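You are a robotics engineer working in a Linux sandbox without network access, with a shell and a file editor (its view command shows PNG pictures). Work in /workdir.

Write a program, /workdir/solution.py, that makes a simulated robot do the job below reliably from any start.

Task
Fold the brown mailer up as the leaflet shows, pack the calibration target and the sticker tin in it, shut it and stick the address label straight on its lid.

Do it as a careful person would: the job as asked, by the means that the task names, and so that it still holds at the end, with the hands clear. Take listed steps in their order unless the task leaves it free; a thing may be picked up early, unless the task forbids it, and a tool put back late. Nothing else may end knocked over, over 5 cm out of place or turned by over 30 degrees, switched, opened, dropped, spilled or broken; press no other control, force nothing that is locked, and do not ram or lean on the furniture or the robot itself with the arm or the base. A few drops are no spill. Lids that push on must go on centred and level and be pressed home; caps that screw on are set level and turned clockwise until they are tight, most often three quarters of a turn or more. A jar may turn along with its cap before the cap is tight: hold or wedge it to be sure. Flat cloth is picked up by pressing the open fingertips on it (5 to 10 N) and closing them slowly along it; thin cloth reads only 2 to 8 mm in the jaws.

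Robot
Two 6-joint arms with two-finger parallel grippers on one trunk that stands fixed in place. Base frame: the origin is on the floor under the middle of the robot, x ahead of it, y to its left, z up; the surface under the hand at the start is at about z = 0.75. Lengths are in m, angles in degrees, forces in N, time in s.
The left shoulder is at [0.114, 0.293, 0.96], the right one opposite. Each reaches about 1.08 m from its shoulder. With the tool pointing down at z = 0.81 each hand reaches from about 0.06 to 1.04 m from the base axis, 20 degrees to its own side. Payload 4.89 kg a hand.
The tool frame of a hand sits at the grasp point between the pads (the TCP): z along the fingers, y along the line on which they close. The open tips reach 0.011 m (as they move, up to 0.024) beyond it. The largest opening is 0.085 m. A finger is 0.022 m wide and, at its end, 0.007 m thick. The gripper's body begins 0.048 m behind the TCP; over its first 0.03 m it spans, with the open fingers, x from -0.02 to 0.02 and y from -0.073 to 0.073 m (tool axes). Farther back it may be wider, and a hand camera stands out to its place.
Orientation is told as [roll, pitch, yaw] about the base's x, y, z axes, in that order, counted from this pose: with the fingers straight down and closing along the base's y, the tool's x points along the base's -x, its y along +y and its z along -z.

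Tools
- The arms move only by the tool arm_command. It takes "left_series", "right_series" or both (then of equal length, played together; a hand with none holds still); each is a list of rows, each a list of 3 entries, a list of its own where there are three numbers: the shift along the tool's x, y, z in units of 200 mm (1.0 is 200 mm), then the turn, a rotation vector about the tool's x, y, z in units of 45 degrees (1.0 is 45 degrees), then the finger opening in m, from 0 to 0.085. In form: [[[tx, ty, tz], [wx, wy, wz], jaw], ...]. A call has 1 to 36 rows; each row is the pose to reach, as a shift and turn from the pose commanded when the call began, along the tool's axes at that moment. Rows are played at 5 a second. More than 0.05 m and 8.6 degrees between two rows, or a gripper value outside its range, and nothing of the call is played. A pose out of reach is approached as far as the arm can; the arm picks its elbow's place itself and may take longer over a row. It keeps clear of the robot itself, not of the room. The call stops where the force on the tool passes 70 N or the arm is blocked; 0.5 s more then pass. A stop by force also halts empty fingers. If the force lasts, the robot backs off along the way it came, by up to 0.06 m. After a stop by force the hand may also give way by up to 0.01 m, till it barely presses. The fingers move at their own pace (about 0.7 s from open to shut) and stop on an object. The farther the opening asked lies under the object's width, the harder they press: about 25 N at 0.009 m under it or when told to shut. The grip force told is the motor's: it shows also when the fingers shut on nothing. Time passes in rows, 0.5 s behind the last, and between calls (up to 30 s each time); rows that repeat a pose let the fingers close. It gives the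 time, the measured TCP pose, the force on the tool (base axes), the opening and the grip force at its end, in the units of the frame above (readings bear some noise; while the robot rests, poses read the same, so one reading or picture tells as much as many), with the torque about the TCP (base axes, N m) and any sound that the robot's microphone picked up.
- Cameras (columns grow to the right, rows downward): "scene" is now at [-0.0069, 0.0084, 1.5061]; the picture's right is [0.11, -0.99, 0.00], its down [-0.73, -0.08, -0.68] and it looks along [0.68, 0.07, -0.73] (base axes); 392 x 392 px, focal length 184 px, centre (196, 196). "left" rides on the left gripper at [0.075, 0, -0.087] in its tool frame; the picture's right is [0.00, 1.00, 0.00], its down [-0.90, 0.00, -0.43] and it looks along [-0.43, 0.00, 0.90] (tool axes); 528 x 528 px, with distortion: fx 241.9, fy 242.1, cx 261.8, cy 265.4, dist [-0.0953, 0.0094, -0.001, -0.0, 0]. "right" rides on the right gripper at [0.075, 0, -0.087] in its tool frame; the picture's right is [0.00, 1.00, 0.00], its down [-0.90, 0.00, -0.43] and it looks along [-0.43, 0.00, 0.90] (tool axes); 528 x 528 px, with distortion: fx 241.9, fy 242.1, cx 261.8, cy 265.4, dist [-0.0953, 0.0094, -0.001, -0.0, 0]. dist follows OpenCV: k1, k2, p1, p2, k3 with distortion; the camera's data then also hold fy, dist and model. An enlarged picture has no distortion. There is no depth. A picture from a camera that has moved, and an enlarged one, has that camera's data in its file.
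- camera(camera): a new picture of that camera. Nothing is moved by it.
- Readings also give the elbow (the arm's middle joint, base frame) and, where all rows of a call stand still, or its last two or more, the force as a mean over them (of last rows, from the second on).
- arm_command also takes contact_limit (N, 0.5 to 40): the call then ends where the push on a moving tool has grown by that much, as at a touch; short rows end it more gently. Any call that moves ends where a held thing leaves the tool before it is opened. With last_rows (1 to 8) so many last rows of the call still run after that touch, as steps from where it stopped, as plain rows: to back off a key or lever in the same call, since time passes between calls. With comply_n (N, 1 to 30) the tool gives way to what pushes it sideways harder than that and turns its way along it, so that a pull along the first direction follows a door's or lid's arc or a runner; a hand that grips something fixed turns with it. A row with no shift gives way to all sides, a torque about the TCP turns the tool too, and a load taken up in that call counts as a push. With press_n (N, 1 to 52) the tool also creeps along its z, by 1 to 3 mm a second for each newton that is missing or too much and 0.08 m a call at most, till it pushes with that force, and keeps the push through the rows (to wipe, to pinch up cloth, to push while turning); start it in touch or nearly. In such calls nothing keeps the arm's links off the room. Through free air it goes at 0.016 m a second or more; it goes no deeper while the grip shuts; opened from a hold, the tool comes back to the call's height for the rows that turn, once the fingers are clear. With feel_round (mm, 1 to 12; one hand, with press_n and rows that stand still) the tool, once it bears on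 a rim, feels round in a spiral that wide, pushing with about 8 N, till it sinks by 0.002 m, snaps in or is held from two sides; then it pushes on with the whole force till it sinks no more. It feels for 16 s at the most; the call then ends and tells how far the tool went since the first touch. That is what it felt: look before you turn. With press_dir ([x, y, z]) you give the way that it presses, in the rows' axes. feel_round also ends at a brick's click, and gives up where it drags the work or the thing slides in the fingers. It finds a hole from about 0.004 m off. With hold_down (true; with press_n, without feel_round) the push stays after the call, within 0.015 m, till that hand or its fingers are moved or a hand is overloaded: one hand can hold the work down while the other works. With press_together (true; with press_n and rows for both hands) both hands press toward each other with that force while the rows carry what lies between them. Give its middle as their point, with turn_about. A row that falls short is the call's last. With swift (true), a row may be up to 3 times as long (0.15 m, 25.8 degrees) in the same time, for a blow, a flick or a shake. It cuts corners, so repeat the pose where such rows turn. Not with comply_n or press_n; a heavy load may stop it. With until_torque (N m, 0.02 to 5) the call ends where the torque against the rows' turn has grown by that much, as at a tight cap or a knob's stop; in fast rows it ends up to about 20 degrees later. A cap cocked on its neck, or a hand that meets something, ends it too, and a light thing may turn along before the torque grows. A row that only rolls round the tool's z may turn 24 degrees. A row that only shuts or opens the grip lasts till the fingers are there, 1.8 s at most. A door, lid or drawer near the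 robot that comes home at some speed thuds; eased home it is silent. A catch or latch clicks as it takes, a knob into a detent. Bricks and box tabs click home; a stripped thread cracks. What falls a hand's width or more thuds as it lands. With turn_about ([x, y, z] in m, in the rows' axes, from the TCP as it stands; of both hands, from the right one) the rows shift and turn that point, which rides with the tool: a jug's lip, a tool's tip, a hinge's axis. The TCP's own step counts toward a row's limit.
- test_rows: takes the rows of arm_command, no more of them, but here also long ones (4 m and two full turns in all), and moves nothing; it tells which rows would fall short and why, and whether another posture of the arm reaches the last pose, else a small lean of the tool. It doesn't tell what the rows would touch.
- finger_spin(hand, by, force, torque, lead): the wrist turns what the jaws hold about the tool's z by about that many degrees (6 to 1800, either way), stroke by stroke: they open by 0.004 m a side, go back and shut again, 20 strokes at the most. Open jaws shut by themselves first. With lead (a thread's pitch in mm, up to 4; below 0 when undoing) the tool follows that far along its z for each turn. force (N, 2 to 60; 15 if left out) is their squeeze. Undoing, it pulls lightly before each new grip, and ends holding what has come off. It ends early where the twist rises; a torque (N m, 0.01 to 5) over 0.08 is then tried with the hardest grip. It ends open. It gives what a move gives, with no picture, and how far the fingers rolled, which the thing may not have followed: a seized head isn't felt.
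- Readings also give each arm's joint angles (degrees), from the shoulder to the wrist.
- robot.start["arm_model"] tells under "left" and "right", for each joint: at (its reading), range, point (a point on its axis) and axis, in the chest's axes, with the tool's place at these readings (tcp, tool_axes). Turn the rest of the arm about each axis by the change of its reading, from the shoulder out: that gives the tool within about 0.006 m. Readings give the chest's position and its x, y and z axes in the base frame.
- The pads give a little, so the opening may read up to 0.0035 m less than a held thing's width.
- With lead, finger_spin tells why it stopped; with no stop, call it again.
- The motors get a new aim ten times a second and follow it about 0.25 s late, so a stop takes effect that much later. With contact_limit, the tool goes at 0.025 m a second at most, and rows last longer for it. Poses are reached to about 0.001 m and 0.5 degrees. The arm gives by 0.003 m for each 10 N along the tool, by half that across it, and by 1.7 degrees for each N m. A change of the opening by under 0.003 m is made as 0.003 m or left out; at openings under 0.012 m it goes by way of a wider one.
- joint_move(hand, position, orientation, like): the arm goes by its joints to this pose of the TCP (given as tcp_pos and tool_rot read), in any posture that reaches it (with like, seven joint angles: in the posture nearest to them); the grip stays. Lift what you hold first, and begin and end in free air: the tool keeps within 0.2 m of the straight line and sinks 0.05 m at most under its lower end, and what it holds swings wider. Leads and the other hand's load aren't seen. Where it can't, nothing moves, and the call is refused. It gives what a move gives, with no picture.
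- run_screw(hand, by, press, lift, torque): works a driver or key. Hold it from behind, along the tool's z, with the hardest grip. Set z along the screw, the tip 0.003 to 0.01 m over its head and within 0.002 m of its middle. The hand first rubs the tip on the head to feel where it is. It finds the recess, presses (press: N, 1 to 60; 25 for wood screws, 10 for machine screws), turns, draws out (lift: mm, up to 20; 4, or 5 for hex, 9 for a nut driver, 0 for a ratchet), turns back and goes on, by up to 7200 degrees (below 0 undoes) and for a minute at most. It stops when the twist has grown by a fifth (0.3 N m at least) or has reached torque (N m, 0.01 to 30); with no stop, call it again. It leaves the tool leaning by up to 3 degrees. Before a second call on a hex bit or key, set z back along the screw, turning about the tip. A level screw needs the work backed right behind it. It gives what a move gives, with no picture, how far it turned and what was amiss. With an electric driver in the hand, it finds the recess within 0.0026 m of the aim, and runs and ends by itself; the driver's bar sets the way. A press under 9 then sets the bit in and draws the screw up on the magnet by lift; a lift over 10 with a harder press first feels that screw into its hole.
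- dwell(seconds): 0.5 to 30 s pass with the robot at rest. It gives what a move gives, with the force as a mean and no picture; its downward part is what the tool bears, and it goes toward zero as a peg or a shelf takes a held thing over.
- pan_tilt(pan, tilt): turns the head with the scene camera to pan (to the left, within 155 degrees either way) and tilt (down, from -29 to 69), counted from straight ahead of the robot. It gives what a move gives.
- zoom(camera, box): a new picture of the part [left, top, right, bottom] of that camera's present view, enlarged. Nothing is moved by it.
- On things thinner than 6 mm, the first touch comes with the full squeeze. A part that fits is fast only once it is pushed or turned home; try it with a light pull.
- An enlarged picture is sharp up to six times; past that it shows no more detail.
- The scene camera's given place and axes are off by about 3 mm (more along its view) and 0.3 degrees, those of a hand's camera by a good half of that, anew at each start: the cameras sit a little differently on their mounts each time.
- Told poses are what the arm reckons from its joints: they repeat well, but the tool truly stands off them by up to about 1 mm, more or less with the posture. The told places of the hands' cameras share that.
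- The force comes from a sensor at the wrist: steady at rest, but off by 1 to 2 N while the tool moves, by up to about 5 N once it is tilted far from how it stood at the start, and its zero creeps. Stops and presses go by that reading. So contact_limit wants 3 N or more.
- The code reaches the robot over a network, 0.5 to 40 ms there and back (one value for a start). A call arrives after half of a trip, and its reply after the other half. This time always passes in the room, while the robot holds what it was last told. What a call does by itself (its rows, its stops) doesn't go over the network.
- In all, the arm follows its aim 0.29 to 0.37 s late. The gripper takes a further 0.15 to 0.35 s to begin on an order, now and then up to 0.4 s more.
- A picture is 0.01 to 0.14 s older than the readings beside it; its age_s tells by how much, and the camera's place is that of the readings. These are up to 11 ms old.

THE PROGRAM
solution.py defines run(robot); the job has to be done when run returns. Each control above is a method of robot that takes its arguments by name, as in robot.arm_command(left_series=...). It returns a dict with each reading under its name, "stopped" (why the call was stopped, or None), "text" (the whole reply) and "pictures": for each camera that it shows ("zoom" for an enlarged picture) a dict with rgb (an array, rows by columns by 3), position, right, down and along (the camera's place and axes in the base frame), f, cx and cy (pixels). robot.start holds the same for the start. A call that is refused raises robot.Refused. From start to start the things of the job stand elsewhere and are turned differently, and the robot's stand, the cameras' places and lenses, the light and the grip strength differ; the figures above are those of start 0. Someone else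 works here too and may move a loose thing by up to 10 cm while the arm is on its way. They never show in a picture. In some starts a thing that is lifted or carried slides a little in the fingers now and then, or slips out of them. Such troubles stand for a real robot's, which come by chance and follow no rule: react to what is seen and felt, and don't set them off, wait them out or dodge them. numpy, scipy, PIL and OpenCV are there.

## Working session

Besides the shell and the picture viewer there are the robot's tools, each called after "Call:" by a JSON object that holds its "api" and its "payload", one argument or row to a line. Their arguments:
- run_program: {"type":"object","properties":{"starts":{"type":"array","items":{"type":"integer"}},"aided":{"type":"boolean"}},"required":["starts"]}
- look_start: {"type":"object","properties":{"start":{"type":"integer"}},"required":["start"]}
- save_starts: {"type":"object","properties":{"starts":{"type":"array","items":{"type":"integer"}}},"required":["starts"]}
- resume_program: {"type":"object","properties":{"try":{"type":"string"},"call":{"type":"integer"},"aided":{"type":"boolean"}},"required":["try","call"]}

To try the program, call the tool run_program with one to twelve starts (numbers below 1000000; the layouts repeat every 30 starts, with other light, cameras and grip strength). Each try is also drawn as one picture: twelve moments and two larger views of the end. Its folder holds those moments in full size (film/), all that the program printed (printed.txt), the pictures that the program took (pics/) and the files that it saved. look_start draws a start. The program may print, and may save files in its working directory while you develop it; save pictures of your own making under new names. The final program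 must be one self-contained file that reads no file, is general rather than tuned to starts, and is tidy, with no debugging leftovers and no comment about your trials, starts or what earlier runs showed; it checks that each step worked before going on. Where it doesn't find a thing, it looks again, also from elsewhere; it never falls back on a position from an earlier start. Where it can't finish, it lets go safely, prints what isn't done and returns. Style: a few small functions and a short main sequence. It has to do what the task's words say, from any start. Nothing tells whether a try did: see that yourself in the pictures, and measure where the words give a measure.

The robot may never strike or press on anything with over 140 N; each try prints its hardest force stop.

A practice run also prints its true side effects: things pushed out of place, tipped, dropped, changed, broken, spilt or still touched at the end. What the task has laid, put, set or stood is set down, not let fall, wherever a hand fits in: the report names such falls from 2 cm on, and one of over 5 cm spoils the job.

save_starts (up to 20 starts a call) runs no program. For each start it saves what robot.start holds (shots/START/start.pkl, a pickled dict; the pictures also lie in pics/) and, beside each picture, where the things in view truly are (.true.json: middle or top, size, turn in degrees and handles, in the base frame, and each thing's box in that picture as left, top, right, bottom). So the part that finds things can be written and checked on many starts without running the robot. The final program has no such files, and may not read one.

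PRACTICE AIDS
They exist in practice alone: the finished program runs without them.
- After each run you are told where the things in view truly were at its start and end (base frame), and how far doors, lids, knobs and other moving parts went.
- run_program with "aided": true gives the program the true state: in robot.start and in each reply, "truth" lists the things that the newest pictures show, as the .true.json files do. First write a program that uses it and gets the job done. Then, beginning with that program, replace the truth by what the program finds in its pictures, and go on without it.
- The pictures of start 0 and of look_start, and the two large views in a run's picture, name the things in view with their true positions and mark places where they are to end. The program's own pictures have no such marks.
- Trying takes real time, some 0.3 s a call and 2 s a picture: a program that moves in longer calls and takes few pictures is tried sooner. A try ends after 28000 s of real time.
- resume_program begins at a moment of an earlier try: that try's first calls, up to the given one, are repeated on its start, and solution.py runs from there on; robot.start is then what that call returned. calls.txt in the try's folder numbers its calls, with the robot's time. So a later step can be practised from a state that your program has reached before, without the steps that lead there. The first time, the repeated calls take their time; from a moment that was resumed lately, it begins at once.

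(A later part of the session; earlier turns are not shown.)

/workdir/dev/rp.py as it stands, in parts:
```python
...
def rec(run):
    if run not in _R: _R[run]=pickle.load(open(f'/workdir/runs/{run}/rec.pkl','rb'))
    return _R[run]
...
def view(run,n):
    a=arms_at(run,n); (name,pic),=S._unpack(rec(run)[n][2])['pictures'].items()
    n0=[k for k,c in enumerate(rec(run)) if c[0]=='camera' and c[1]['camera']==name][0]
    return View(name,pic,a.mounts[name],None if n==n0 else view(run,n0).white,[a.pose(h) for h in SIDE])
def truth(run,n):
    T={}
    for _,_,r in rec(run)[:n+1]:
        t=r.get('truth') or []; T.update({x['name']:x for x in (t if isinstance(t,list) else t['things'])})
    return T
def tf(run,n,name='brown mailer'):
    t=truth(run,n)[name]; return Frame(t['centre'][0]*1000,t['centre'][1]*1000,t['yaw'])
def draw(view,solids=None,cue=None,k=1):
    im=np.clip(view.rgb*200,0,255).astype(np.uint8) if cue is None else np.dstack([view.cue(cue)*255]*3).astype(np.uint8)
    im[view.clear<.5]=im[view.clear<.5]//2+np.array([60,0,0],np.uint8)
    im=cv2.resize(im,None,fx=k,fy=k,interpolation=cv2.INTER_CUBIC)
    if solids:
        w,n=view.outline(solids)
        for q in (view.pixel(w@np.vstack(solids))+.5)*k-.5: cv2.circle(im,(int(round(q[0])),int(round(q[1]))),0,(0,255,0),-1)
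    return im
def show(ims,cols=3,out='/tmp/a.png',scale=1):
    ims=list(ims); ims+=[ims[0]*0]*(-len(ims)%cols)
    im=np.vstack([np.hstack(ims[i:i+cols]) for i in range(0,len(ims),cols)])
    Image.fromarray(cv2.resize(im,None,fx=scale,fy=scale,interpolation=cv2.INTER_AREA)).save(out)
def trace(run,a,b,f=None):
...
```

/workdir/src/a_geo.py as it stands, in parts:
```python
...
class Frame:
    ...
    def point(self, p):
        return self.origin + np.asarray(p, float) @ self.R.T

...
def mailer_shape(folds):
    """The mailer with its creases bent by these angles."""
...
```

Call:
{"api": "run_program", "payload": {
  "starts": [12,4,5,6,7,41],
  "aided": true
}}

```text
start 12: the program ran to its end; ended at 88 s after 74 calls; force stops 0; side effects: none; picture: runs/050_start12/film.png
truly, at the start (base frame, m): brown mailer middle [0.64, 0.171, 0.751], turned -131.0 degrees; calibration target middle [0.634, 0.509, 0.766], turned 109.0 degrees; brown mailer inside top [0.643, 0.168, 0.753], turned -131.0 degrees; sticker tin middle [0.551, 0.488, 0.766], turned 97.0 degrees; address label middle [0.533, -0.278, 0.825], turned -70.0 degrees; brown mailer right inner wall middle [0.522, 0.033, 0.751], turned to -0.0 degrees (shut 90.0, open 0.0); brown mailer right wall top middle [0.542, 0.057, 0.751], turned to -0.0 degrees (shut 90.0, open 0.0); brown mailer right outer wall middle [0.563, 0.081, 0.751], turned to -0.0 degrees (shut 90.0, open 0.0); brown mailer right back ear middle [0.63, 0.038, 0.751], turned to 0.0 degrees (shut 90.0, open 0.0); kitting board middle [0.597, 0.5, 0.754], turned 104.0 degrees; brown mailer right lid wing middle [0.697, -0.008, 0.751], turned to 0.0 degrees (shut 90.0, open 0.0); brown mailer right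 front ear middle [0.51, 0.141, 0.751], turned to -0.0 degrees (shut 90.0, open 0.0); brown mailer back wall middle [0.701, 0.118, 0.751], turned to -0.0 degrees (shut 90.0, open 0.0); brown mailer lid middle [0.761, 0.067, 0.751], turned to -0.0 degrees (shut 90.0, open 0.0); brown mailer front wall middle [0.579, 0.223, 0.751], turned to 0.0 degrees (shut 90.0, open 0.0); label feeder middle [0.591, -0.258, 0.787], turned -70.0 degrees
truly, at the end (base frame, m): brown mailer middle [0.64, 0.171, 0.751], turned -131.0 degrees; calibration target middle [0.634, 0.509, 0.766], turned 109.0 degrees; brown mailer inside top [0.643, 0.168, 0.753], turned -131.0 degrees; sticker tin middle [0.551, 0.488, 0.766], turned 97.0 degrees; address label middle [0.533, -0.278, 0.825], turned -70.0 degrees; brown mailer left front ear middle [0.65, 0.304, 0.751], turned to -0.0 degrees (shut 90.0, open 0.0); brown mailer right back ear middle [0.63, 0.038, 0.751], turned to 0.0 degrees (shut 90.0, open 0.0); brown mailer left wall top middle [0.737, 0.284, 0.751], turned to -0.0 degrees (shut 90.0, open 0.0); brown mailer right wall top middle [0.542, 0.057, 0.751], turned to -0.0 degrees (shut 90.0, open 0.0); brown mailer left outer wall middle [0.716, 0.26, 0.751], turned to -0.0 degrees (shut 90.0, open 0.0); brown mailer left inner wall middle [0.758, 0.308, 0.751], turned to -0.0 degrees (shut 90.0, open 0.0); brown mailer right outer wall middle [0.563, 0.081, 0.751], turned to -0.0 degrees (shut 90.0, open 0.0); brown mailer right inner wall middle [0.522, 0.033, 0.751], turned to -0.0 degrees (shut 90.0, open 0.0); brown mailer right lid wing middle [0.697, -0.008, 0.751], turned to 0.0 degrees (shut 90.0, open 0.0); brown mailer front wall middle [0.579, 0.223, 0.751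], turned to 0.0 degrees (shut 90.0, open 0.0); brown mailer back wall middle [0.701, 0.118, 0.751], turned to -0.0 degrees (shut 90.0, open 0.0)
truly, parts that move: brown mailer right inner wall turns from 90 (shut) to 0 (open) degrees: -0 at the start, -0 to -0 on the way, -0 at the end; brown mailer right wall top turns from 90 (shut) to 0 (open) degrees: -0 at the start, -0 to -0 on the way, -0 at the end; brown mailer right outer wall turns from 90 (shut) to 0 (open) degrees: -0 at the start, -0 to -0 on the way, -0 at the end; brown mailer right back ear turns from 90 (shut) to 0 (open) degrees: 0 at the start, 0 to 0 on the way, 0 at the end; brown mailer right lid wing turns from 90 (shut) to 0 (open) degrees: 0 at the start, 0 to 0 on the way, 0 at the end; brown mailer right front ear turns from 90 (shut) to 0 (open) degrees: -0 at the start, -0 to -0 on the way, -0 at the end; brown mailer back wall turns from 90 (shut) to 0 (open) degrees: -0 at the start, -0 to -0 on the way, -0 at the end; brown mailer lid turns from 90 (shut) to 0 (open) degrees: -0 at the start, -0 to -0 on the way, -0 at the end

start 4: the program ran to its end; ended at 522 s after 270 calls; force stops 0; side effects: none; picture: runs/050_start4/film.png
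truly, at the start (base frame, m): brown mailer middle [0.635, 0.08, 0.751], turned -104.0 degrees; calibration target middle [0.701, 0.436, 0.766], turned -68.0 degrees; brown mailer inside top [0.639, 0.079, 0.753], turned -104.0 degrees; sticker tin middle [0.783, 0.462, 0.766], turned -80.0 degrees; address label middle [0.649, -0.209, 0.825], turned -128.0 degrees; brown mailer right inner wall middle [0.591, -0.096, 0.751], turned to -0.0 degrees (shut 90.0, open 0.0); brown mailer right wall top middle [0.599, -0.066, 0.751], turned to -0.0 degrees (shut 90.0, open 0.0); brown mailer right outer wall middle [0.606, -0.034, 0.751], turned to -0.0 degrees (shut 90.0, open 0.0); label feeder middle [0.697, -0.247, 0.787], turned -128.0 degrees; brown mailer right front ear middle [0.532, -0.005, 0.751], turned to -0.0 degrees (shut 90.0, open 0.0); brown mailer right back ear middle [0.686, -0.044, 0.751], turned to 0.0 degrees (shut 90.0, open 0.0); kitting board middle [0.738, 0.448, 0.754], turned -73.0 degrees; brown mailer left inner wall middle [0.679, 0.256, 0.751], turned to -0.0 degrees (shut 90.0, open 0.0); brown mailer right lid wing middle [0.766, -0.054, 0.751], turned to 0.0 degrees (shut 90.0, open 0.0); brown mailer front wall middle [0.557, 0.099, 0.751], turned to 0.0 degrees (shut 90.0, open 0.0); brown mailer left wall top middle [0.671, 0.225, 0.751], turned to -0.0 degrees (shut 90.0, open 0.0)
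truly, at the end (base frame, m): address label middle [0.561, 0.041, 0.809], turned -91.0 degrees; brown mailer right wall top middle [0.56, -0.025, 0.81], turned to 86.7 degrees (shut 90.0, open 0.0); brown mailer left wall top middle [0.562, 0.146, 0.81], turned to 87.6 degrees (shut 90.0, open 0.0); brown mailer right lid wing middle [0.561, -0.014, 0.786], turned to 96.6 degrees (shut 90.0, open 0.0); brown mailer right outer wall middle [0.56, -0.028, 0.781], turned to 89.5 degrees (shut 90.0, open 0.0); brown mailer left lid wing middle [0.563, 0.135, 0.786], turned to 96.7 degrees (shut 90.0, open 0.0); brown mailer right inner wall middle [0.56, -0.021, 0.782], turned to 92.6 degrees (shut 90.0, open 0.0); brown mailer left outer wall middle [0.562, 0.149, 0.781], turned to 89.5 degrees (shut 90.0, open 0.0); brown mailer left inner wall middle [0.562, 0.142, 0.782], turned to 91.7 degrees (shut 90.0, open 0.0); brown mailer lid middle [0.561, 0.06, 0.807], turned to 91.5 degrees (shut 90.0, open 0.0); brown mailer back wall middle [0.612, 0.06, 0.781], turned to 91.2 degrees (shut 90.0, open 0.0); brown mailer front wall middle [0.509, 0.061, 0.78], turned to 89.3 degrees (shut 90.0, open 0.0); brown mailer tuck flap middle [0.512, 0.061, 0.779], turned to 88.0 degrees (shut 90.0, open 0.0); label feeder middle [0.697, -0.247, 0.787], turned -128.0 degrees; kitting board middle [0.738, 0.448, 0.754], turned -73.0 degrees
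truly, parts that move: brown mailer right inner wall turns from 90 (shut) to 0 (open) degrees: -0 at the start, -0 to 109.7 on the way, 92.6 at the end; brown mailer right wall top turns from 90 (shut) to 0 (open) degrees: -0 at the start, -0.8 to 90.7 on the way, 86.7 at the end; brown mailer right outer wall turns from 90 (shut) to 0 (open) degrees: -0 at the start, -0 to 90.4 on the way, 89.5 at the end; brown mailer right front ear turns from 90 (shut) to 0 (open) degrees: -0 at the start, -10.1 to 112.8 on the way, 89.4 at the end; brown mailer right back ear turns from 90 (shut) to 0 (open) degrees: 0 at the start, -27.8 to 115.6 on the way, 89.4 at the end; brown mailer left inner wall turns from 90 (shut) to 0 (open) degrees: -0 at the start, -0 to 110.8 on the way, 91.7 at the end; brown mailer right lid wing turns from 90 (shut) to 0 (open) degrees: 0 at the start, 0 to 168.9 on the way, 96.6 at the end; brown mailer front wall turns from 90 (shut) to 0 (open) degrees: 0 at the start, -1.6 to 139.7 on the way, 89.3 at the end

start 5: the program ran to its end; ended at 365 s after 189 calls; force stops 0; side effects: pk target was dropped, not set down; calibration target was let fall 9 cm into its place; picture: runs/050_start5/film.png
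truly, at the start (base frame, m): brown mailer middle [0.658, 0.045, 0.751], turned -155.0 degrees; calibration target middle [0.754, 0.312, 0.766], turned -94.0 degrees; brown mailer inside top [0.66, 0.042, 0.753], turned -155.0 degrees; sticker tin middle [0.838, 0.298, 0.766], turned -106.0 degrees; address label middle [0.727, -0.349, 0.825], turned -113.0 degrees; brown mailer right lid wing middle [0.635, -0.141, 0.751], turned to 0.0 degrees (shut 90.0, open 0.0); brown mailer right back ear middle [0.593, -0.071, 0.751], turned to 0.0 degrees (shut 90.0, open 0.0); brown mailer right inner wall middle [0.493, -0.03, 0.751], turned to -0.0 degrees (shut 90.0, open 0.0); brown mailer right wall top middle [0.522, -0.017, 0.751], turned to -0.0 degrees (shut 90.0, open 0.0); brown mailer tuck flap middle [0.756, -0.168, 0.751], turned to -0.0 degrees (shut 90.0, open 0.0); brown mailer lid middle [0.724, -0.1, 0.751], turned to -0.0 degrees (shut 90.0, open 0.0); brown mailer right outer wall middle [0.551, -0.003, 0.751], turned to -0.0 degrees (shut 90.0, open 0.0); brown mailer back wall middle [0.692, -0.028, 0.751], turned to -0.0 degrees (shut 90.0, open 0.0); label feeder middle [0.784, -0.372, 0.787], turned -113.0 degrees; kitting board middle [0.791, 0.306, 0.754], turned -99.0 degrees; brown mailer left front ear middle [0.723, 0.162, 0.751], turned to -0.0 degrees (shut 90.0, open 0.0)
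truly, at the end (base frame, m): brown mailer middle [0.566, -0.237, 0.751], turned -83.0 degrees; calibration target middle [0.621, -0.054, 0.758], turned 142.0 degrees; brown mailer inside top [0.57, -0.237, 0.753], turned -83.0 degrees; sticker tin middle [0.838, 0.298, 0.766], turned -106.0 degrees; address label middle [0.727, -0.349, 0.825], turned -113.0 degrees; brown mailer left lid wing middle [0.602, -0.134, 0.86], turned to 0.1 degrees (shut 90.0, open 0.0); brown mailer left wall top middle [0.556, -0.153, 0.81], turned to 88.7 degrees (shut 90.0, open 0.0); brown mailer left outer wall middle [0.555, -0.149, 0.781], turned to 89.5 degrees (shut 90.0, open 0.0); brown mailer lid middle [0.614, -0.231, 0.859], turned to 0.7 degrees (shut 90.0, open 0.0); brown mailer tuck flap middle [0.612, -0.231, 0.935], turned to -0.1 degrees (shut 90.0, open 0.0); brown mailer back wall middle [0.616, -0.231, 0.781], turned to 91.2 degrees (shut 90.0, open 0.0); brown mailer front wall middle [0.515, -0.243, 0.78], turned to 90.3 degrees (shut 90.0, open 0.0); brown mailer right lid wing middle [0.626, -0.329, 0.86], turned to 1.3 degrees (shut 90.0, open 0.0); brown mailer right wall top middle [0.576, -0.322, 0.81], turned to 85.8 degrees (shut 90.0, open 0.0); brown mailer right inner wall middle [0.576, -0.318, 0.782], turned to 93.5 degrees (shut 90.0, open 0.0); label feeder middle [0.784, -0.372, 0.787], turned -113.0 degrees
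truly, parts that move: brown mailer right lid wing turns from 90 (shut) to 0 (open) degrees: 0 at the start, 0 to 3.8 on the way, 1.3 at the end; brown mailer right back ear turns from 90 (shut) to 0 (open) degrees: 0 at the start, -33.1 to 115.6 on the way, 89.4 at the end; brown mailer right inner wall turns from 90 (shut) to 0 (open) degrees: -0 at the start, -0 to 109.8 on the way, 93.5 at the end; brown mailer right wall top turns from 90 (shut) to 0 (open) degrees: -0 at the start, -0.9 to 91.6 on the way, 85.8 at the end; brown mailer tuck flap turns from 90 (shut) to 0 (open) degrees: -0 at the start, -0.1 to -0 on the way, -0.1 at the end; brown mailer lid turns from 90 (shut) to 0 (open) degrees: -0 at the start, -0.1 to 13.5 on the way, 0.7 at the end; brown mailer right outer wall turns from 90 (shut) to 0 (open) degrees: -0 at the start, -0 to 90.4 on the way, 89.5 at the end; brown mailer back wall turns from 90 (shut) to 0 (open) degrees: -0 at the start, -0 to 149.7 on the way, 91.2 at the end

start 6: the program ran to its end; ended at 509 s after 267 calls; force stops 0; side effects: none; picture: runs/050_start6/film.png
truly, at the start (base frame, m): brown mailer middle [0.564, -0.032, 0.751], turned -101.0 degrees; calibration target middle [0.579, 0.355, 0.766], turned -75.0 degrees; brown mailer inside top [0.568, -0.032, 0.753], turned -101.0 degrees; sticker tin middle [0.664, 0.37, 0.766], turned -87.0 degrees; address label middle [0.617, -0.351, 0.825], turned -106.0 degrees; kitting board middle [0.617, 0.362, 0.754], turned -80.0 degrees; brown mailer right outer wall middle [0.542, -0.147, 0.751], turned to -0.0 degrees (shut 90.0, open 0.0); brown mailer right wall top middle [0.537, -0.179, 0.751], turned to -0.0 degrees (shut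 90.0, open 0.0); brown mailer left inner wall middle [0.597, 0.147, 0.751], turned to -0.0 degrees (shut 90.0, open 0.0); brown mailer right front ear middle [0.467, -0.123, 0.751], turned to -0.0 degrees (shut 90.0, open 0.0); brown mailer right back ear middle [0.622, -0.152, 0.751], turned to 0.0 degrees (shut 90.0, open 0.0); brown mailer right inner wall middle [0.531, -0.21, 0.751], turned to -0.0 degrees (shut 90.0, open 0.0); brown mailer left wall top middle [0.591, 0.116, 0.751], turned to -0.0 degrees (shut 90.0, open 0.0); brown mailer front wall middle [0.485, -0.017, 0.751], turned to 0.0 degrees (shut 90.0, open 0.0); brown mailer back wall middle [0.643, -0.046, 0.751], turned to -0.0 degrees (shut 90.0, open 0.0); brown mailer right lid wing middle [0.703, -0.157, 0.751], turned to 0.0 degrees (shut 90.0, open 0.0)
truly, at the end (base frame, m): address label middle [0.506, 0.001, 0.809], turned -90.0 degrees; brown mailer right wall top middle [0.506, -0.065, 0.81], turned to 85.2 degrees (shut 90.0, open 0.0); brown mailer left wall top middle [0.504, 0.106, 0.81], turned to 88.3 degrees (shut 90.0, open 0.0); brown mailer right lid wing middle [0.507, -0.054, 0.786], turned to 96.0 degrees (shut 90.0, open 0.0); brown mailer left lid wing middle [0.506, 0.096, 0.786], turned to 95.0 degrees (shut 90.0, open 0.0); brown mailer right outer wall middle [0.506, -0.068, 0.781], turned to 89.5 degrees (shut 90.0, open 0.0); brown mailer right inner wall middle [0.506, -0.061, 0.782], turned to 94.0 degrees (shut 90.0, open 0.0); brown mailer left outer wall middle [0.504, 0.109, 0.781], turned to 89.5 degrees (shut 90.0, open 0.0); brown mailer left inner wall middle [0.505, 0.102, 0.782], turned to 91.0 degrees (shut 90.0, open 0.0); brown mailer lid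 middle [0.506, 0.021, 0.807], turned to 91.5 degrees (shut 90.0, open 0.0); brown mailer front wall middle [0.454, 0.02, 0.78], turned to 89.3 degrees (shut 90.0, open 0.0); brown mailer back wall middle [0.556, 0.021, 0.781], turned to 91.2 degrees (shut 90.0, open 0.0); brown mailer tuck flap middle [0.457, 0.02, 0.779], turned to 88.0 degrees (shut 90.0, open 0.0); kitting board middle [0.617, 0.362, 0.754], turned -80.0 degrees; label feeder middle [0.676, -0.368, 0.787], turned -106.0 degrees
truly, parts that move: brown mailer right outer wall turns from 90 (shut) to 0 (open) degrees: -0 at the start, -0 to 90.4 on the way, 89.5 at the end; brown mailer right wall top turns from 90 (shut) to 0 (open) degrees: -0 at the start, -0.8 to 96.6 on the way, 85.2 at the end; brown mailer left inner wall turns from 90 (shut) to 0 (open) degrees: -0 at the start, -0 to 110.4 on the way, 91 at the end; brown mailer right front ear turns from 90 (shut) to 0 (open) degrees: -0 at the start, -12 to 113.4 on the way, 89.4 at the end; brown mailer right back ear turns from 90 (shut) to 0 (open) degrees: 0 at the start, -39 to 117.2 on the way, 89.5 at the end; brown mailer right inner wall turns from 90 (shut) to 0 (open) degrees: -0 at the start, -0 to 110.5 on the way, 94 at the end; brown mailer left wall top turns from 90 (shut) to 0 (open) degrees: -0 at the start, -0 to 98.2 on the way, 88.3 at the end; brown mailer front wall turns from 90 (shut) to 0 (open) degrees: 0 at the start, 0 to 140.6 on the way, 89.3 at the end

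start 7: the program ran to its end; ended at 182 s after 93 calls; force stops 0; side effects: none; picture: runs/050_start7/film.png
truly, at the start (base frame, m): brown mailer middle [0.701, 0.184, 0.751], turned -173.0 degrees; calibration target middle [0.773, 0.46, 0.766], turned -38.0 degrees; brown mailer inside top [0.702, 0.18, 0.753], turned -173.0 degrees; sticker tin middle [0.832, 0.523, 0.766], turned -50.0 degrees; address label middle [0.655, -0.248, 0.825], turned -107.0 degrees; brown mailer right front ear middle [0.585, 0.249, 0.751], turned to -0.0 degrees (shut 90.0, open 0.0); brown mailer front wall middle [0.691, 0.264, 0.751], turned to 0.0 degrees (shut 90.0, open 0.0); brown mailer right wall top middle [0.552, 0.165, 0.751], turned to -0.0 degrees (shut 90.0, open 0.0); brown mailer right inner wall middle [0.521, 0.161, 0.751], turned to -0.0 degrees (shut 90.0, open 0.0); brown mailer right outer wall middle [0.584, 0.169, 0.751], turned to -0.0 degrees (shut 90.0, open 0.0); brown mailer right lid wing middle [0.624, 0.013, 0.751], turned to 0.0 degrees (shut 90.0, open 0.0); brown mailer right back ear middle [0.605, 0.092, 0.751], turned to 0.0 degrees (shut 90.0, open 0.0); brown mailer tuck flap middle [0.731, -0.049, 0.751], turned to -0.0 degrees (shut 90.0, open 0.0); kitting board middle [0.799, 0.487, 0.754], turned -43.0 degrees; brown mailer lid middle [0.721, 0.026, 0.751], turned to -0.0 degrees (shut 90.0, open 0.0); label feeder middle [0.713, -0.266, 0.787], turned -107.0 degrees
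truly, at the end (base frame, m): brown mailer middle [0.467, 0.06, 0.779], turned -97.0 degrees; calibration target middle [0.773, 0.46, 0.766], turned -38.0 degrees; brown mailer inside top [0.471, 0.06, 0.778], turned -97.0 degrees; sticker tin middle [0.832, 0.523, 0.766], turned -50.0 degrees; address label middle [0.655, -0.248, 0.825], turned -107.0 degrees; brown mailer left front ear middle [0.441, 0.172, 0.833], turned to -0.7 degrees (shut 90.0, open 0.0); brown mailer right front ear middle [0.416, -0.042, 0.833], turned to -0.7 degrees (shut 90.0, open 0.0); brown mailer front wall middle [0.429, 0.065, 0.834], turned to 69.7 degrees (shut 90.0, open 0.0); brown mailer left wall top middle [0.485, 0.209, 0.779], turned to 0.1 degrees (shut 90.0, open 0.0); brown mailer right wall top middle [0.449, -0.089, 0.779], turned to 0.1 degrees (shut 90.0, open 0.0); brown mailer left inner wall middle [0.489, 0.24, 0.78], turned to 0.0 degrees (shut 90.0, open 0.0); brown mailer left outer wall middle [0.481, 0.177, 0.779], turned to 0.6 degrees (shut 90.0, open 0.0); brown mailer right inner wall middle [0.446, -0.12, 0.78], turned to -0.0 degrees (shut 90.0, open 0.0); brown mailer right outer wall middle [0.453, -0.056, 0.779], turned to 0.7 degrees (shut 90.0, open 0.0); brown mailer right back ear middle [0.525, -0.055, 0.752], turned to 0.1 degrees (shut 90.0, open 0.0); brown mailer left back ear middle [0.551, 0.158, 0.752], turned to 0.5 degrees (shut 90.0, open 0.0)
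truly, parts that move: brown mailer right front ear turns from 90 (shut) to 0 (open) degrees: -0 at the start, -10.7 to -0 on the way, -0.7 at the end; brown mailer front wall turns from 90 (shut) to 0 (open) degrees: 0 at the start, -0.8 to 139.9 on the way, 69.7 at the end; brown mailer right wall top turns from 90 (shut) to 0 (open) degrees: -0 at the start, -0 to 0.1 on the way, 0.1 at the end; brown mailer right inner wall turns from 90 (shut) to 0 (open) degrees: -0 at the start, -0 to -0 on the way, -0 at the end; brown mailer right outer wall turns from 90 (shut) to 0 (open) degrees: -0 at the start, -0.2 to 0.8 on the way, 0.7 at the end; brown mailer right lid wing turns from 90 (shut) to 0 (open) degrees: 0 at the start, 0 to 0.1 on the way, 0.1 at the end; brown mailer right back ear turns from 90 (shut) to 0 (open) degrees: 0 at the start, 0 to 1.4 on the way, 0.1 at the end; brown mailer tuck flap turns from 90 (shut) to 0 (open) degrees: -0 at the start, -0 to 0.2 on the way, 0.2 at the end

start 41: the program ran to its end; ended at 16 s after 10 calls; force stops 0; side effects: none; picture: runs/050_start41/film.png
truly, at the start (base frame, m): brown mailer middle [0.554, 0.001, 0.751], turned -53.0 degrees; calibration target middle [0.544, 0.431, 0.766], turned -99.0 degrees; brown mailer inside top [0.557, 0.003, 0.753], turned -53.0 degrees; sticker tin middle [0.628, 0.41, 0.766], turned -111.0 degrees; address label middle [0.486, -0.265, 0.825], turned -80.0 degrees; brown mailer right outer wall middle [0.624, -0.093, 0.751], turned to -0.0 degrees (shut 90.0, open 0.0); brown mailer right wall top middle [0.644, -0.119, 0.751], turned to -0.0 degrees (shut 90.0, open 0.0); brown mailer right front ear middle [0.555, -0.133, 0.751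], turned to -0.0 degrees (shut 90.0, open 0.0); brown mailer right inner wall middle [0.663, -0.144, 0.751], turned to -0.0 degrees (shut 90.0, open 0.0); brown mailer right back ear middle [0.681, -0.037, 0.751], turned to 0.0 degrees (shut 90.0, open 0.0); label feeder middle [0.546, -0.254, 0.787], turned -80.0 degrees; brown mailer front wall middle [0.49, -0.047, 0.751], turned to 0.0 degrees (shut 90.0, open 0.0); brown mailer back wall middle [0.618, 0.049, 0.751], turned to -0.0 degrees (shut 90.0, open 0.0); kitting board middle [0.581, 0.422, 0.754], turned -104.0 degrees; brown mailer right lid wing middle [0.74, 0.019, 0.751], turned to 0.0 degrees (shut 90.0, open 0.0); brown mailer lid middle [0.681, 0.097, 0.751], turned to -0.0 degrees (shut 90.0, open 0.0)
truly, at the end (base frame, m): brown mailer middle [0.554, 0.001, 0.751], turned -53.0 degrees; calibration target middle [0.544, 0.431, 0.766], turned -99.0 degrees; brown mailer inside top [0.557, 0.003, 0.753], turned -53.0 degrees; sticker tin middle [0.628, 0.41, 0.766], turned -111.0 degrees; address label middle [0.486, -0.265, 0.825], turned -80.0 degrees; brown mailer right outer wall middle [0.624, -0.093, 0.751], turned to -0.0 degrees (shut 90.0, open 0.0); brown mailer left lid wing middle [0.622, 0.175, 0.751], turned to 0.0 degrees (shut 90.0, open 0.0); brown mailer left back ear middle [0.552, 0.134, 0.751], turned to 0.0 degrees (shut 90.0, open 0.0); brown mailer right front ear middle [0.555, -0.133, 0.751], turned to -0.0 degrees (shut 90.0, open 0.0); brown mailer right wall top middle [0.644, -0.119, 0.751], turned to -0.0 degrees (shut 90.0, open 0.0); brown mailer right inner wall middle [0.663, -0.144, 0.751], turned to -0.0 degrees (shut 90.0, open 0.0); label feeder middle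 [0.546, -0.254, 0.787], turned -80.0 degrees; brown mailer right back ear middle [0.681, -0.037, 0.751], turned to 0.0 degrees (shut 90.0, open 0.0); brown mailer back wall middle [0.618, 0.049, 0.751], turned to -0.0 degrees (shut 90.0, open 0.0); brown mailer lid middle [0.681, 0.097, 0.751], turned to -0.0 degrees (shut 90.0, open 0.0); brown mailer front wall middle [0.49, -0.047, 0.751], turned to 0.0 degrees (shut 90.0, open 0.0)
truly, parts that move: brown mailer right outer wall turns from 90 (shut) to 0 (open) degrees: -0 at the start, -0 to -0 on the way, -0 at the end; brown mailer right wall top turns from 90 (shut) to 0 (open) degrees: -0 at the start, -0 to -0 on the way, -0 at the end; brown mailer right front ear turns from 90 (shut) to 0 (open) degrees: -0 at the start, -0 to -0 on the way, -0 at the end; brown mailer right inner wall turns from 90 (shut) to 0 (open) degrees: -0 at the start, -0 to -0 on the way, -0 at the end; brown mailer right back ear turns from 90 (shut) to 0 (open) degrees: 0 at the start, 0 to 0 on the way, 0 at the end; brown mailer front wall turns from 90 (shut) to 0 (open) degrees: 0 at the start, 0 to 0 on the way, 0 at the end; brown mailer back wall turns from 90 (shut) to 0 (open) degrees: -0 at the start, -0 to -0 on the way, -0 at the end; brown mailer right lid wing turns from 90 (shut) to 0 (open) degrees: 0 at the start, 0 to 0 on the way, 0 at the end
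```

```bash
cd /workdir; dev/lg.sh -s 050
```

```text
== runs/050_start12
PRINT Stopped because the flat mailer does not get to the table's edge. Not done: fold the mailer, pack the calibration target, pack the sticker tin, shut the lid, stick the label on.
end #74 88s real 134s cpu 11s |
== runs/050_start4
PRINT The mailer is folded, packed, shut and labelled.
end #270 522s real 909s cpu 20s |lid92 tuck88
== runs/050_start41
   #4 feeder (554.1,-250.1,280.0) err(-2.4,8.6,0.0) sup 0.55
PRINT Stopped because the table's edge is not in sight. Not done: fold the mailer, pack the calibration target, pack the sticker tin, shut the lid, stick the label on.
end #10 16s real 26s cpu 5s |
== runs/050_start5
   #4 feeder (779.2,-368.3,247.2) err(-1.5,-5.8,0.2) sup 0.63
AGAIN #28 45s slide_blank
AGAIN #177 350s put calibration target
   #180 calibration target (472.2,156.3,208.4) err(2.8,-0.7,-0.6) sup 0.61
   #183 mailer (531.5,-52.2,-112.4) err(-92.4,9.3,-63.4) sup 0.17 back=87 lid=-59 |
   #186 mailer (620.3,-110.9,-138.2) err(10.2,37.8,-89.2) sup 0.65 front=28 back=65 lid=46 |
   #187  left hand out of reach, approached as far as the arm can: ro
PRINT Stopped because the arm was stopped (a pose is out of reach). Not done: pack the calibration target, pack the sticker tin, shut the lid, stick the label on.
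   #189  left hand out of reach, approached as far as the arm can: ro heard: thud
end #189 364s real 642s cpu 18s |
== runs/050_start6
   #4 feeder (673.7,-366.0,253.5) sup 0.64
   #264 mailer (505.2,19.9,-89.4) err(1.1,0.2,-0.4) sup 0.67 front=87 back=91 lid=65 |
PRINT The mailer is folded, packed, shut and labelled.
end #267 509s real 921s cpu 22s |lid92 tuck88
== runs/050_start7
   #4 feeder (710.4,-262.2,252.9) err(-2.8,-3.6,-0.1) sup 0.66
AGAIN #29 51s slide_blank
   #63 mailer (466.7,61.3,-92.1) err(-0.3,-1.3,-0.1) tilt11 sup 0.60 front=94 back=35 lid=41 |back12
AGAIN #63 120s crease_back_wall
   #76 mailer (485.1,60.3,-92.7) err(-0.2,18.1,0.3) tilt34 sup 0.48 front=83 back=40 |front70 lid8 back33
   #76 mailer (484.9,60.0,-92.7) err(0.1,18.0,0.3) tilt34 sup 0.51 front=83 |
   #80 mailer (483.2,57.2,-92.8) err(3.0,16.4,0.2) tilt34 sup 0.57 front=86 back=34 lid=-0 |
   #80 mailer (482.8,57.3,-92.8) err(2.8,16.0,0.2) tilt34 sup 0.58 front=86 |
AGAIN #80 155s crease_back_wall
PRINT Backing out because the front wall does not stand.
   #87 mailer (481.9,58.0,-96.6) err(0.2,15.0,0.4) tilt32 sup 0.51 front=85 back=-24 lid=30 |
   #87 mailer (480.9,58.7,-96.6) err(-0.4,13.9,0.4) tilt32 sup 0.50 front=85 |
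   #91 mailer (479.7,57.2,-96.5) err(1.2,12.9,0.5) tilt32 sup 0.52 front=86 back=79 lid=-77 |
   #91 mailer (479.1,56.8,-96.6) err(1.7,12.4,0.4) tilt32 sup 0.48 front=86 |
PRINT Stopped because the mailer is not in sight, or not folded as it should be by now. Not done: fold the mailer, pack the calibration target, pack the sticker tin, shut the lid, stick the label on.
end #93 182s real 286s cpu 21s |
```

```bash
cd /workdir && dev/lg.sh 050_start12 | head -12; dev/lg.sh 050_start7 | sed -n 4,22p; dev/lg.sh 050_start5 | sed -n '4,11p;/pack calib/,$p'
```

```text
== runs/050_start12
#0 0s survey
   #4 feeder (589.8,-257.9,289.7) err(-0.5,-1.1,-0.3) sup 0.69
   edge 441.0 -89.8 board (593.9,500.9,104.6) err(1.6,2.8,0.6) blank (639.0,171.1,229.6) err(0.6,-0.8,0.6) [-0.12  6.49  4.96  0.61 -0.15 -0.02] [ 0.95  4.39  0.11  0.58  0.24 -0.32]
#8 10s bring_to_station
   #12 mailer (640.2,171.3,229.7) err(-0.4,-0.0,0.7) sup 0.95 |
   #16 mailer (639.3,167.3,229.7) err(3.3,1.9,0.7) sup 0.83 |
   #20 mailer (640.2,171.2,229.7) err(-0.2,0.0,0.7) sup 0.95 |
   #24 mailer (639.5,167.1,229.7) err(3.3,2.1,0.7) sup 0.82 |
   #28 mailer (640.2,171.4,229.7) err(-0.4,-0.1,0.7) sup 0.95 |
   #32 mailer (639.2,167.2,229.7) err(3.4,1.9,0.7) sup 0.83 |
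   #36 mailer (640.2,171.3,229.7) err(-0.4,-0.1,0.7) sup 0.95 |
   edge 491.0 -89.8 board (798.3,485.5,136.9) err(0.5,-1.6,-0.1) blank (699.0,183.7,187.5) err(2.1,0.0,0.5) [-0.1   0.29  2.48  0.28  0.03 -0.13] [-1.88  2.4   0.15  0.02  0.27 -0.35]
#8 10s bring_to_station
   #12 mailer (700.8,184.4,187.6) err(0.2,-0.4,0.6) sup 0.95 |
   #16 mailer (698.8,182.7,187.8) err(2.3,1.1,0.8) sup 0.88 |
#16 20s slide_blank
   #25 mailer (569.5,72.5,-110.5) err(0.1,-1.6,0.5) sup 0.94 |
   #29 mailer (570.4,69.3,-110.1) err(2.8,0.5,0.9) sup 0.80 |
#29 51s slide_blank
   #37 mailer (520.4,62.1,-93.6) err(0.0,-1.6,0.4) sup 0.94 |
#37 64s raise_front_wall
   #49 mailer (521.8,62.6,-94.1) err(-0.6,-1.3,-0.1) sup 0.95 front=84 |front83
#49 93s crease_back_wall
   #55 row 16 (right): the held thing left the tool; the comm
   #63 mailer (466.7,61.3,-92.1) err(-0.3,-1.3,-0.1) tilt11 sup 0.60 front=94 back=35 lid=41 |back12
   #63 mailer (467.3,61.6,-92.2) err(-0.5,-0.7,-0.2) tilt11 sup 0.88 front=93 |
#63 120s crease_back_wall
   #76 mailer (485.1,60.3,-92.7) err(-0.2,18.1,0.3) tilt34 sup 0.48 front=83 back=40 |front70 lid8 back33
   #76 mailer (484.9,60.0,-92.7) err(0.1,18.0,0.3) tilt34 sup 0.51 front=83 |
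   #80 mailer (483.2,57.2,-92.8) err(3.0,16.4,0.2) tilt34 sup 0.57 front=86 back=34 lid=-0 |
   edge 541.0 -90.2 board (786.8,303.7,80.4) err(2.9,-3.8,-0.6) blank (657.0,45.7,204.3) err(0.6,-1.1,-0.7) [ 1.37  0.38 -1.17  0.1  -0.05  0.29] [ 0.34  1.49  2.39 -0.03 -0.02  0.25]
#8 10s bring_to_station
   #12 mailer (657.7,46.2,204.3) err(-0.2,-1.2,-0.7) sup 0.95 |
   #16 mailer (658.1,45.0,204.7) err(-0.1,0.1,-0.3) sup 0.78 |
#16 21s slide_blank
   #24 mailer (595.0,51.7,-103.1) err(-0.4,-1.1,-0.1) sup 0.95 |
   #28 mailer (596.8,51.1,-102.5) err(-0.2,0.8,0.5) sup 0.78 |
#28 45s slide_blank
#158 320s pack calibration target
   #161 calibration target (754.2,312.4,265.4) err(-0.4,0.2,-0.6) sup 0.94
#161 325s pick calibration target
   #164 calibration target (753.9,312.9,265.3) err(-0.9,-0.1,-0.7) sup 0.97
#168 337s put calibration target
   #171 calibration target (590.6,220.5,179.5) err(1.4,-1.5,-0.5) sup 0.81
   #174 mailer (573.7,28.3,-61.9) err(-0.8,1.3,0.1) sup 0.98 front=89 back=90 lid=1 |
#177 350s put calibration target
   #180 calibration target (472.2,156.3,208.4) err(2.8,-0.7,-0.6) sup 0.61
   #183 mailer (531.5,-52.2,-112.4) err(-92.4,9.3,-63.4) sup 0.17 back=87 lid=-59 |
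   #186 mailer (620.3,-110.9,-138.2) err(10.2,37.8,-89.2) sup 0.65 front=28 back=65 lid=46 |
   #187  left hand out of reach, approached as far as the arm can: ro
PRINT Stopped because the arm was stopped (a pose is out of reach). Not done: pack the calibration target, pack the sticker tin, shut the lid, stick the label on.
#187 362s let_go
   #189  left hand out of reach, approached as far as the arm can: ro heard: thud
end #189 364s real 642s cpu 18s |
```

```bash
cd /workdir && cat > /tmp/t4.py <<'E'
import sys; sys.path.insert(0,'/workdir/dev')
from rp import *
ims=[]
run='050_start41'; ims+=[draw(view(run,3)),draw(view(run,4))]
run='050_start12'; f=tf(run,16)
for n in (15,16): ims.append(draw(view(run,n),[f.point(s) for s in mailer_shape({})]))
show(ims,4,scale=.7)
E
python3 /tmp/t4.py
```

```text
(no output)
```

View /tmp/a.png

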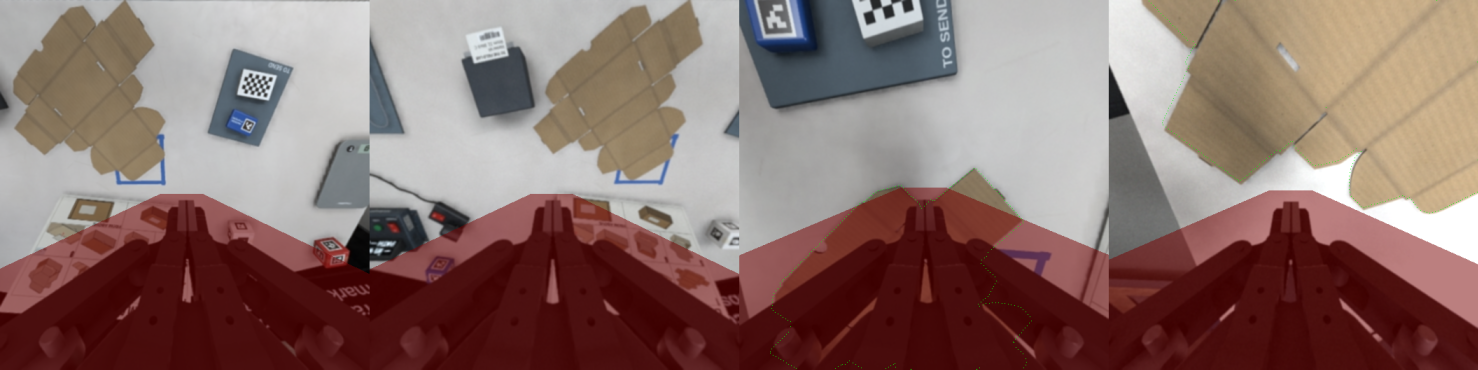

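```bash
cd /workdir && cat > /tmp/t4.py <<'E'
import sys; sys.path.insert(0,'/workdir/dev')
from rp import *
run='050_start7'; trace(run,50,59,tf(run,49)); print(); trace(run,64,72,tf(run,63))
print([x for n in range(54,58) for x in rec(run)[n][2]['text'].split('\n') if 'stopped' in x or 'heard' in x])
run='050_start5'; trace(run,165,189,tf(run,158))
for n in range(168,190): 
    T=truth(run,n); print(n,(np.array(T['calibration target']['centre'])*1000).round(),T['calibration target']['yaw'],end=' ; ')
E
python3 /tmp/t4.py
```

```text
50 97s arm 12 L[-44.6  94.8  60.5] F[ 1.2  1.1 -0.9] j0.0 R[ 44.1 -67.3  85.2] F[-0.1  0.1  0.2] j39.9   (array([0., 0.]), 0, 0) 
51 99s arm 5 R[ 44.1 -58.3  33.1] F[ 0.2 -0.3  0.5] j2.7   (array([ 0., -1.]), 0, 0) front80
52 100s arm 2 L[-44.3  94.5  13.5] F[0.4 1.9 0. ] j0.0   (array([ 0., -2.]), 0, 0) 
53 101s arm 3 L[-44.4  94.9   8.3] F[0.6 1.6 2.4] j0.0 stopped in row 3 (left hand): the force   (array([-1., -1.]), 0, 0) 
54 103s arm 5 L[-44.4  94.6   7. ] F[-2.3  0.6 13.4] j0.0   (array([-1., -1.]), 0, 0) 
55 106s arm 33 R[ 44.3  36.5 130.6] F[-0.6 -1.   0.4] j0.0 stopped in row 16 (right hand): the held  (array([2., 2.]), 1, 15) front79 back15
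56 111s arm 18 R[ 44.2 -20.4 106.4] F[-0.3  0.1  0.6] j0.0   (array([2., 2.]), 1, 15) 
57 113s arm 7 L[-190.2  189.7   98.7] F[2.4 0.6 0.8] j0.0   (array([2., 2.]), 1, 15) 
58 115s arm 9 R[ 44.7 -58.2  32.7] F[-0.4 -0.5  0.9] j0.0   (array([  5., -55.]), 2, 7) front82 lid-2 back12
59 116s arm 3 R[ 44.4 -67.3  85.6] F[-0.2 -0.3 -0.4] j39.9   (array([  5., -55.]), 2, 11) front81

64 126s arm 12 L[-45.1  95.2  58.9] F[ 0.6  1.6 -0.3] j0.0 R[ 45.  -67.2  84.7] F[ 0.4 -0.2  0.2] j39.9   (array([0., 0.]), 0, 11) 
65 128s arm 5 R[ 44.7 -57.7  32.1] F[ 0.3 -0.3  0.4] j3.2   (array([-2., -3.]), -1, 6) front73
66 129s arm 2 L[-45.6  95.1  12.4] F[1.2 1.5 1. ] j0.0   (array([-2., -4.]), 0, 7) back10
67 130s arm 3 L[-45.4  95.5   8.3] F[0.5 2.4 1.8] j0.0 stopped in row 3 (left hand): the force   (array([-2., -4.]), -1, 8) back8
68 132s arm 5 L[-45.7  95.8   7.4] F[-1.9  0.7 13.3] j0.0   (array([-2., -4.]), -1, 8) 
69 139s arm 33 R[ 44.5 -18.4 106.2] F[-1.9  3.  -3.9] j3.2   (array([-1., 14.]), -1, 50) front45 lid8 back42
70 142s arm 7 L[-189.3  189.7   99.5] F[1.6 1.5 1.5] j0.0   (array([-2., 16.]), 0, 45) front51 back40
71 145s arm 9 R[ 44.3 -58.5  32.7] F[-0.3 -0.7  0.3] j2.7   (array([-2., -4.]), 0, 7) front72 back33
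72 146s arm 3 R[ 44.7 -67.5  84.3] F[-0.3 -0.1 -0.5] j39.9   (array([-2., -3.]), -1, 19) 
['stopped in row 16 (right hand): the held thing left the tool; the commanded pose is now the measured one']
165 332s arm 1 L[-253.7  137.2   45.4] F[ 0.3 -0.2 -0.5] j72.8   (array([0., 0.]), 0, 0) 
166 334s arm 6 L[-253.6  136.8   17.8] F[-0.1  0.1 -0.5] j72.8   (array([0., 0.]), 0, 0) 
167 336s arm 3 L[-254.7  136.9   12.9] F[ 0.1 -0.   0. ] j52.0   (array([0., 0.]), 0, 0) 
168 337s arm 1 L[-254.9  136.9   37.5] F[-0.3  0.4 -1.4] j52.0   (array([0., 0.]), 0, 0) 
169 340s arm 13 L[-161.6  -25.    99.9] F[-0.3 -0.4 -0.5] j52.0   (array([ 31., -44.]), 28, 0) 
170 341s dwe 0 L[-161.2  -24.5  100. ] F[-0.4 -0.3 -0.5] j52.0 R[148.3 -53.5 240.6] F[ 0.6  0.8 -0.4] j0.0   (array([ 31., -44.]), 28, 0) 
172 342s arm 2 R[149.2  -7.1 239.8] F[ 0.5 -0.1 -1.6] j0.0   (array([ 31., -44.]), 28, 0) 
173 344s dwe 0 L[-161.2  -24.6  100. ] F[-0.5 -0.1 -0.7] j52.0 R[149.   -7.2 239.7] F[ 0.8 -0.6 -1.4] j0.0   (array([ 31., -44.]), 28, 0) 
175 346s arm 6 L[  0.4 -56.   79.7] F[-0.2 -0.7 -1.1] j52.0   (array([184., -31.]), 40, 0) 
176 348s arm 11 L[  0.9 -55.5  36. ] F[ 0.2 -0.3 -1.5] j52.0 stopped in row 11 (left hand): the force  (array([186., -32.]), 41, 0) 
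177 350s arm 2 L[  0.6 -54.9 115.3] F[-0.3 -0.7 -0.9] j52.0   (array([186., -32.]), 41, 0) 
178 351s arm 5 L[ -99.6 -141.5  100.3] F[-0.5 -0.4 -0.4] j52.0   (array([186., -32.]), 41, 0) 
179 352s dwe 0 L[ -99.5 -141.4  100.3] F[-0.9 -0.3 -0.2] j52.0 R[149.2  -6.1 239.7] F[ 1.8  0.4 -0.7] j0.0   (array([186., -32.]), 41, 0) 
181 354s arm 2 R[179.4 -42.7 240. ] F[ 1.2  0.4 -1. ] j0.0   (array([186., -32.]), 41, 0) 
182 355s dwe 0 L[ -99.8 -141.4  100. ] F[-0.2 -0.7 -0.8] j52.0 R[179.3 -42.6 239.9] F[ 0.5  0.4 -1. ] j0.0   (array([186., -32.]), 41, 0) 
184 357s arm 3 R[179.8 -42.7 330.5] F[ 1.9  0.6 -1.1] j0.0   (array([186., -32.]), 41, 0) 
185 358s dwe 0 L[ -99.8 -141.4  100. ] F[-0.4 -0.2 -0.6] j52.0 R[179.7 -42.6 330.2] F[ 1.3 -0.1 -1.3] j0.0   (array([186., -32.]), 41, 0) 
187 362s arm 11 L[114.9   4.   97. ] F[-4.1 -2.4 11.5] j52.0   (array([286., -50.]), 3, 0) lid14 Lwing13
188 362s arm 20 L[114.9   4.3  98.5] F[-1.6 -0.6  3.9] j52.0 stopped in row 2 (left hand): the force   (array([288., -49.]), 5, 0) lid11 Lwing10
189 364s arm 6 L[115.    3.3 100.3] F[-0.5 -0.4  0.5] j64.0   (array([295., -51.]), 7, 0) 
168 [754. 312. 791.] -94.0 ; 169 [591. 220. 853.] 180.0 ; 170 [592. 219. 853.] 180.0 ; 171 [592. 219. 853.] 180.0 ; 172 [592. 219. 853.] 180.0 ; 173 [592. 219. 853.] 180.0 ; 174 [592. 219. 853.] 180.0 ; 175 [561.  56. 833.] -152.0 ; 176 [561.  56. 789.] -152.0 ; 177 [562.  57. 866.] -152.0 ; 178 [475. 157. 851.] -151.0 ; 179 [475. 157. 851.] -151.0 ; 180 [475. 157. 851.] -151.0 ; 181 [475. 157. 851.] -151.0 ; 182 [475. 157. 851.] -151.0 ; 183 [475. 157. 851.] -151.0 ; 184 [475. 157. 851.] -151.0 ; 185 [475. 157. 851.] -151.0 ; 186 [475. 157. 851.] -151.0 ; 187 [620. -57. 848.] 143.0 ; 188 [621. -56. 849.] 143.0 ; 189 [621. -54. 758.] 142.0 ; 
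```

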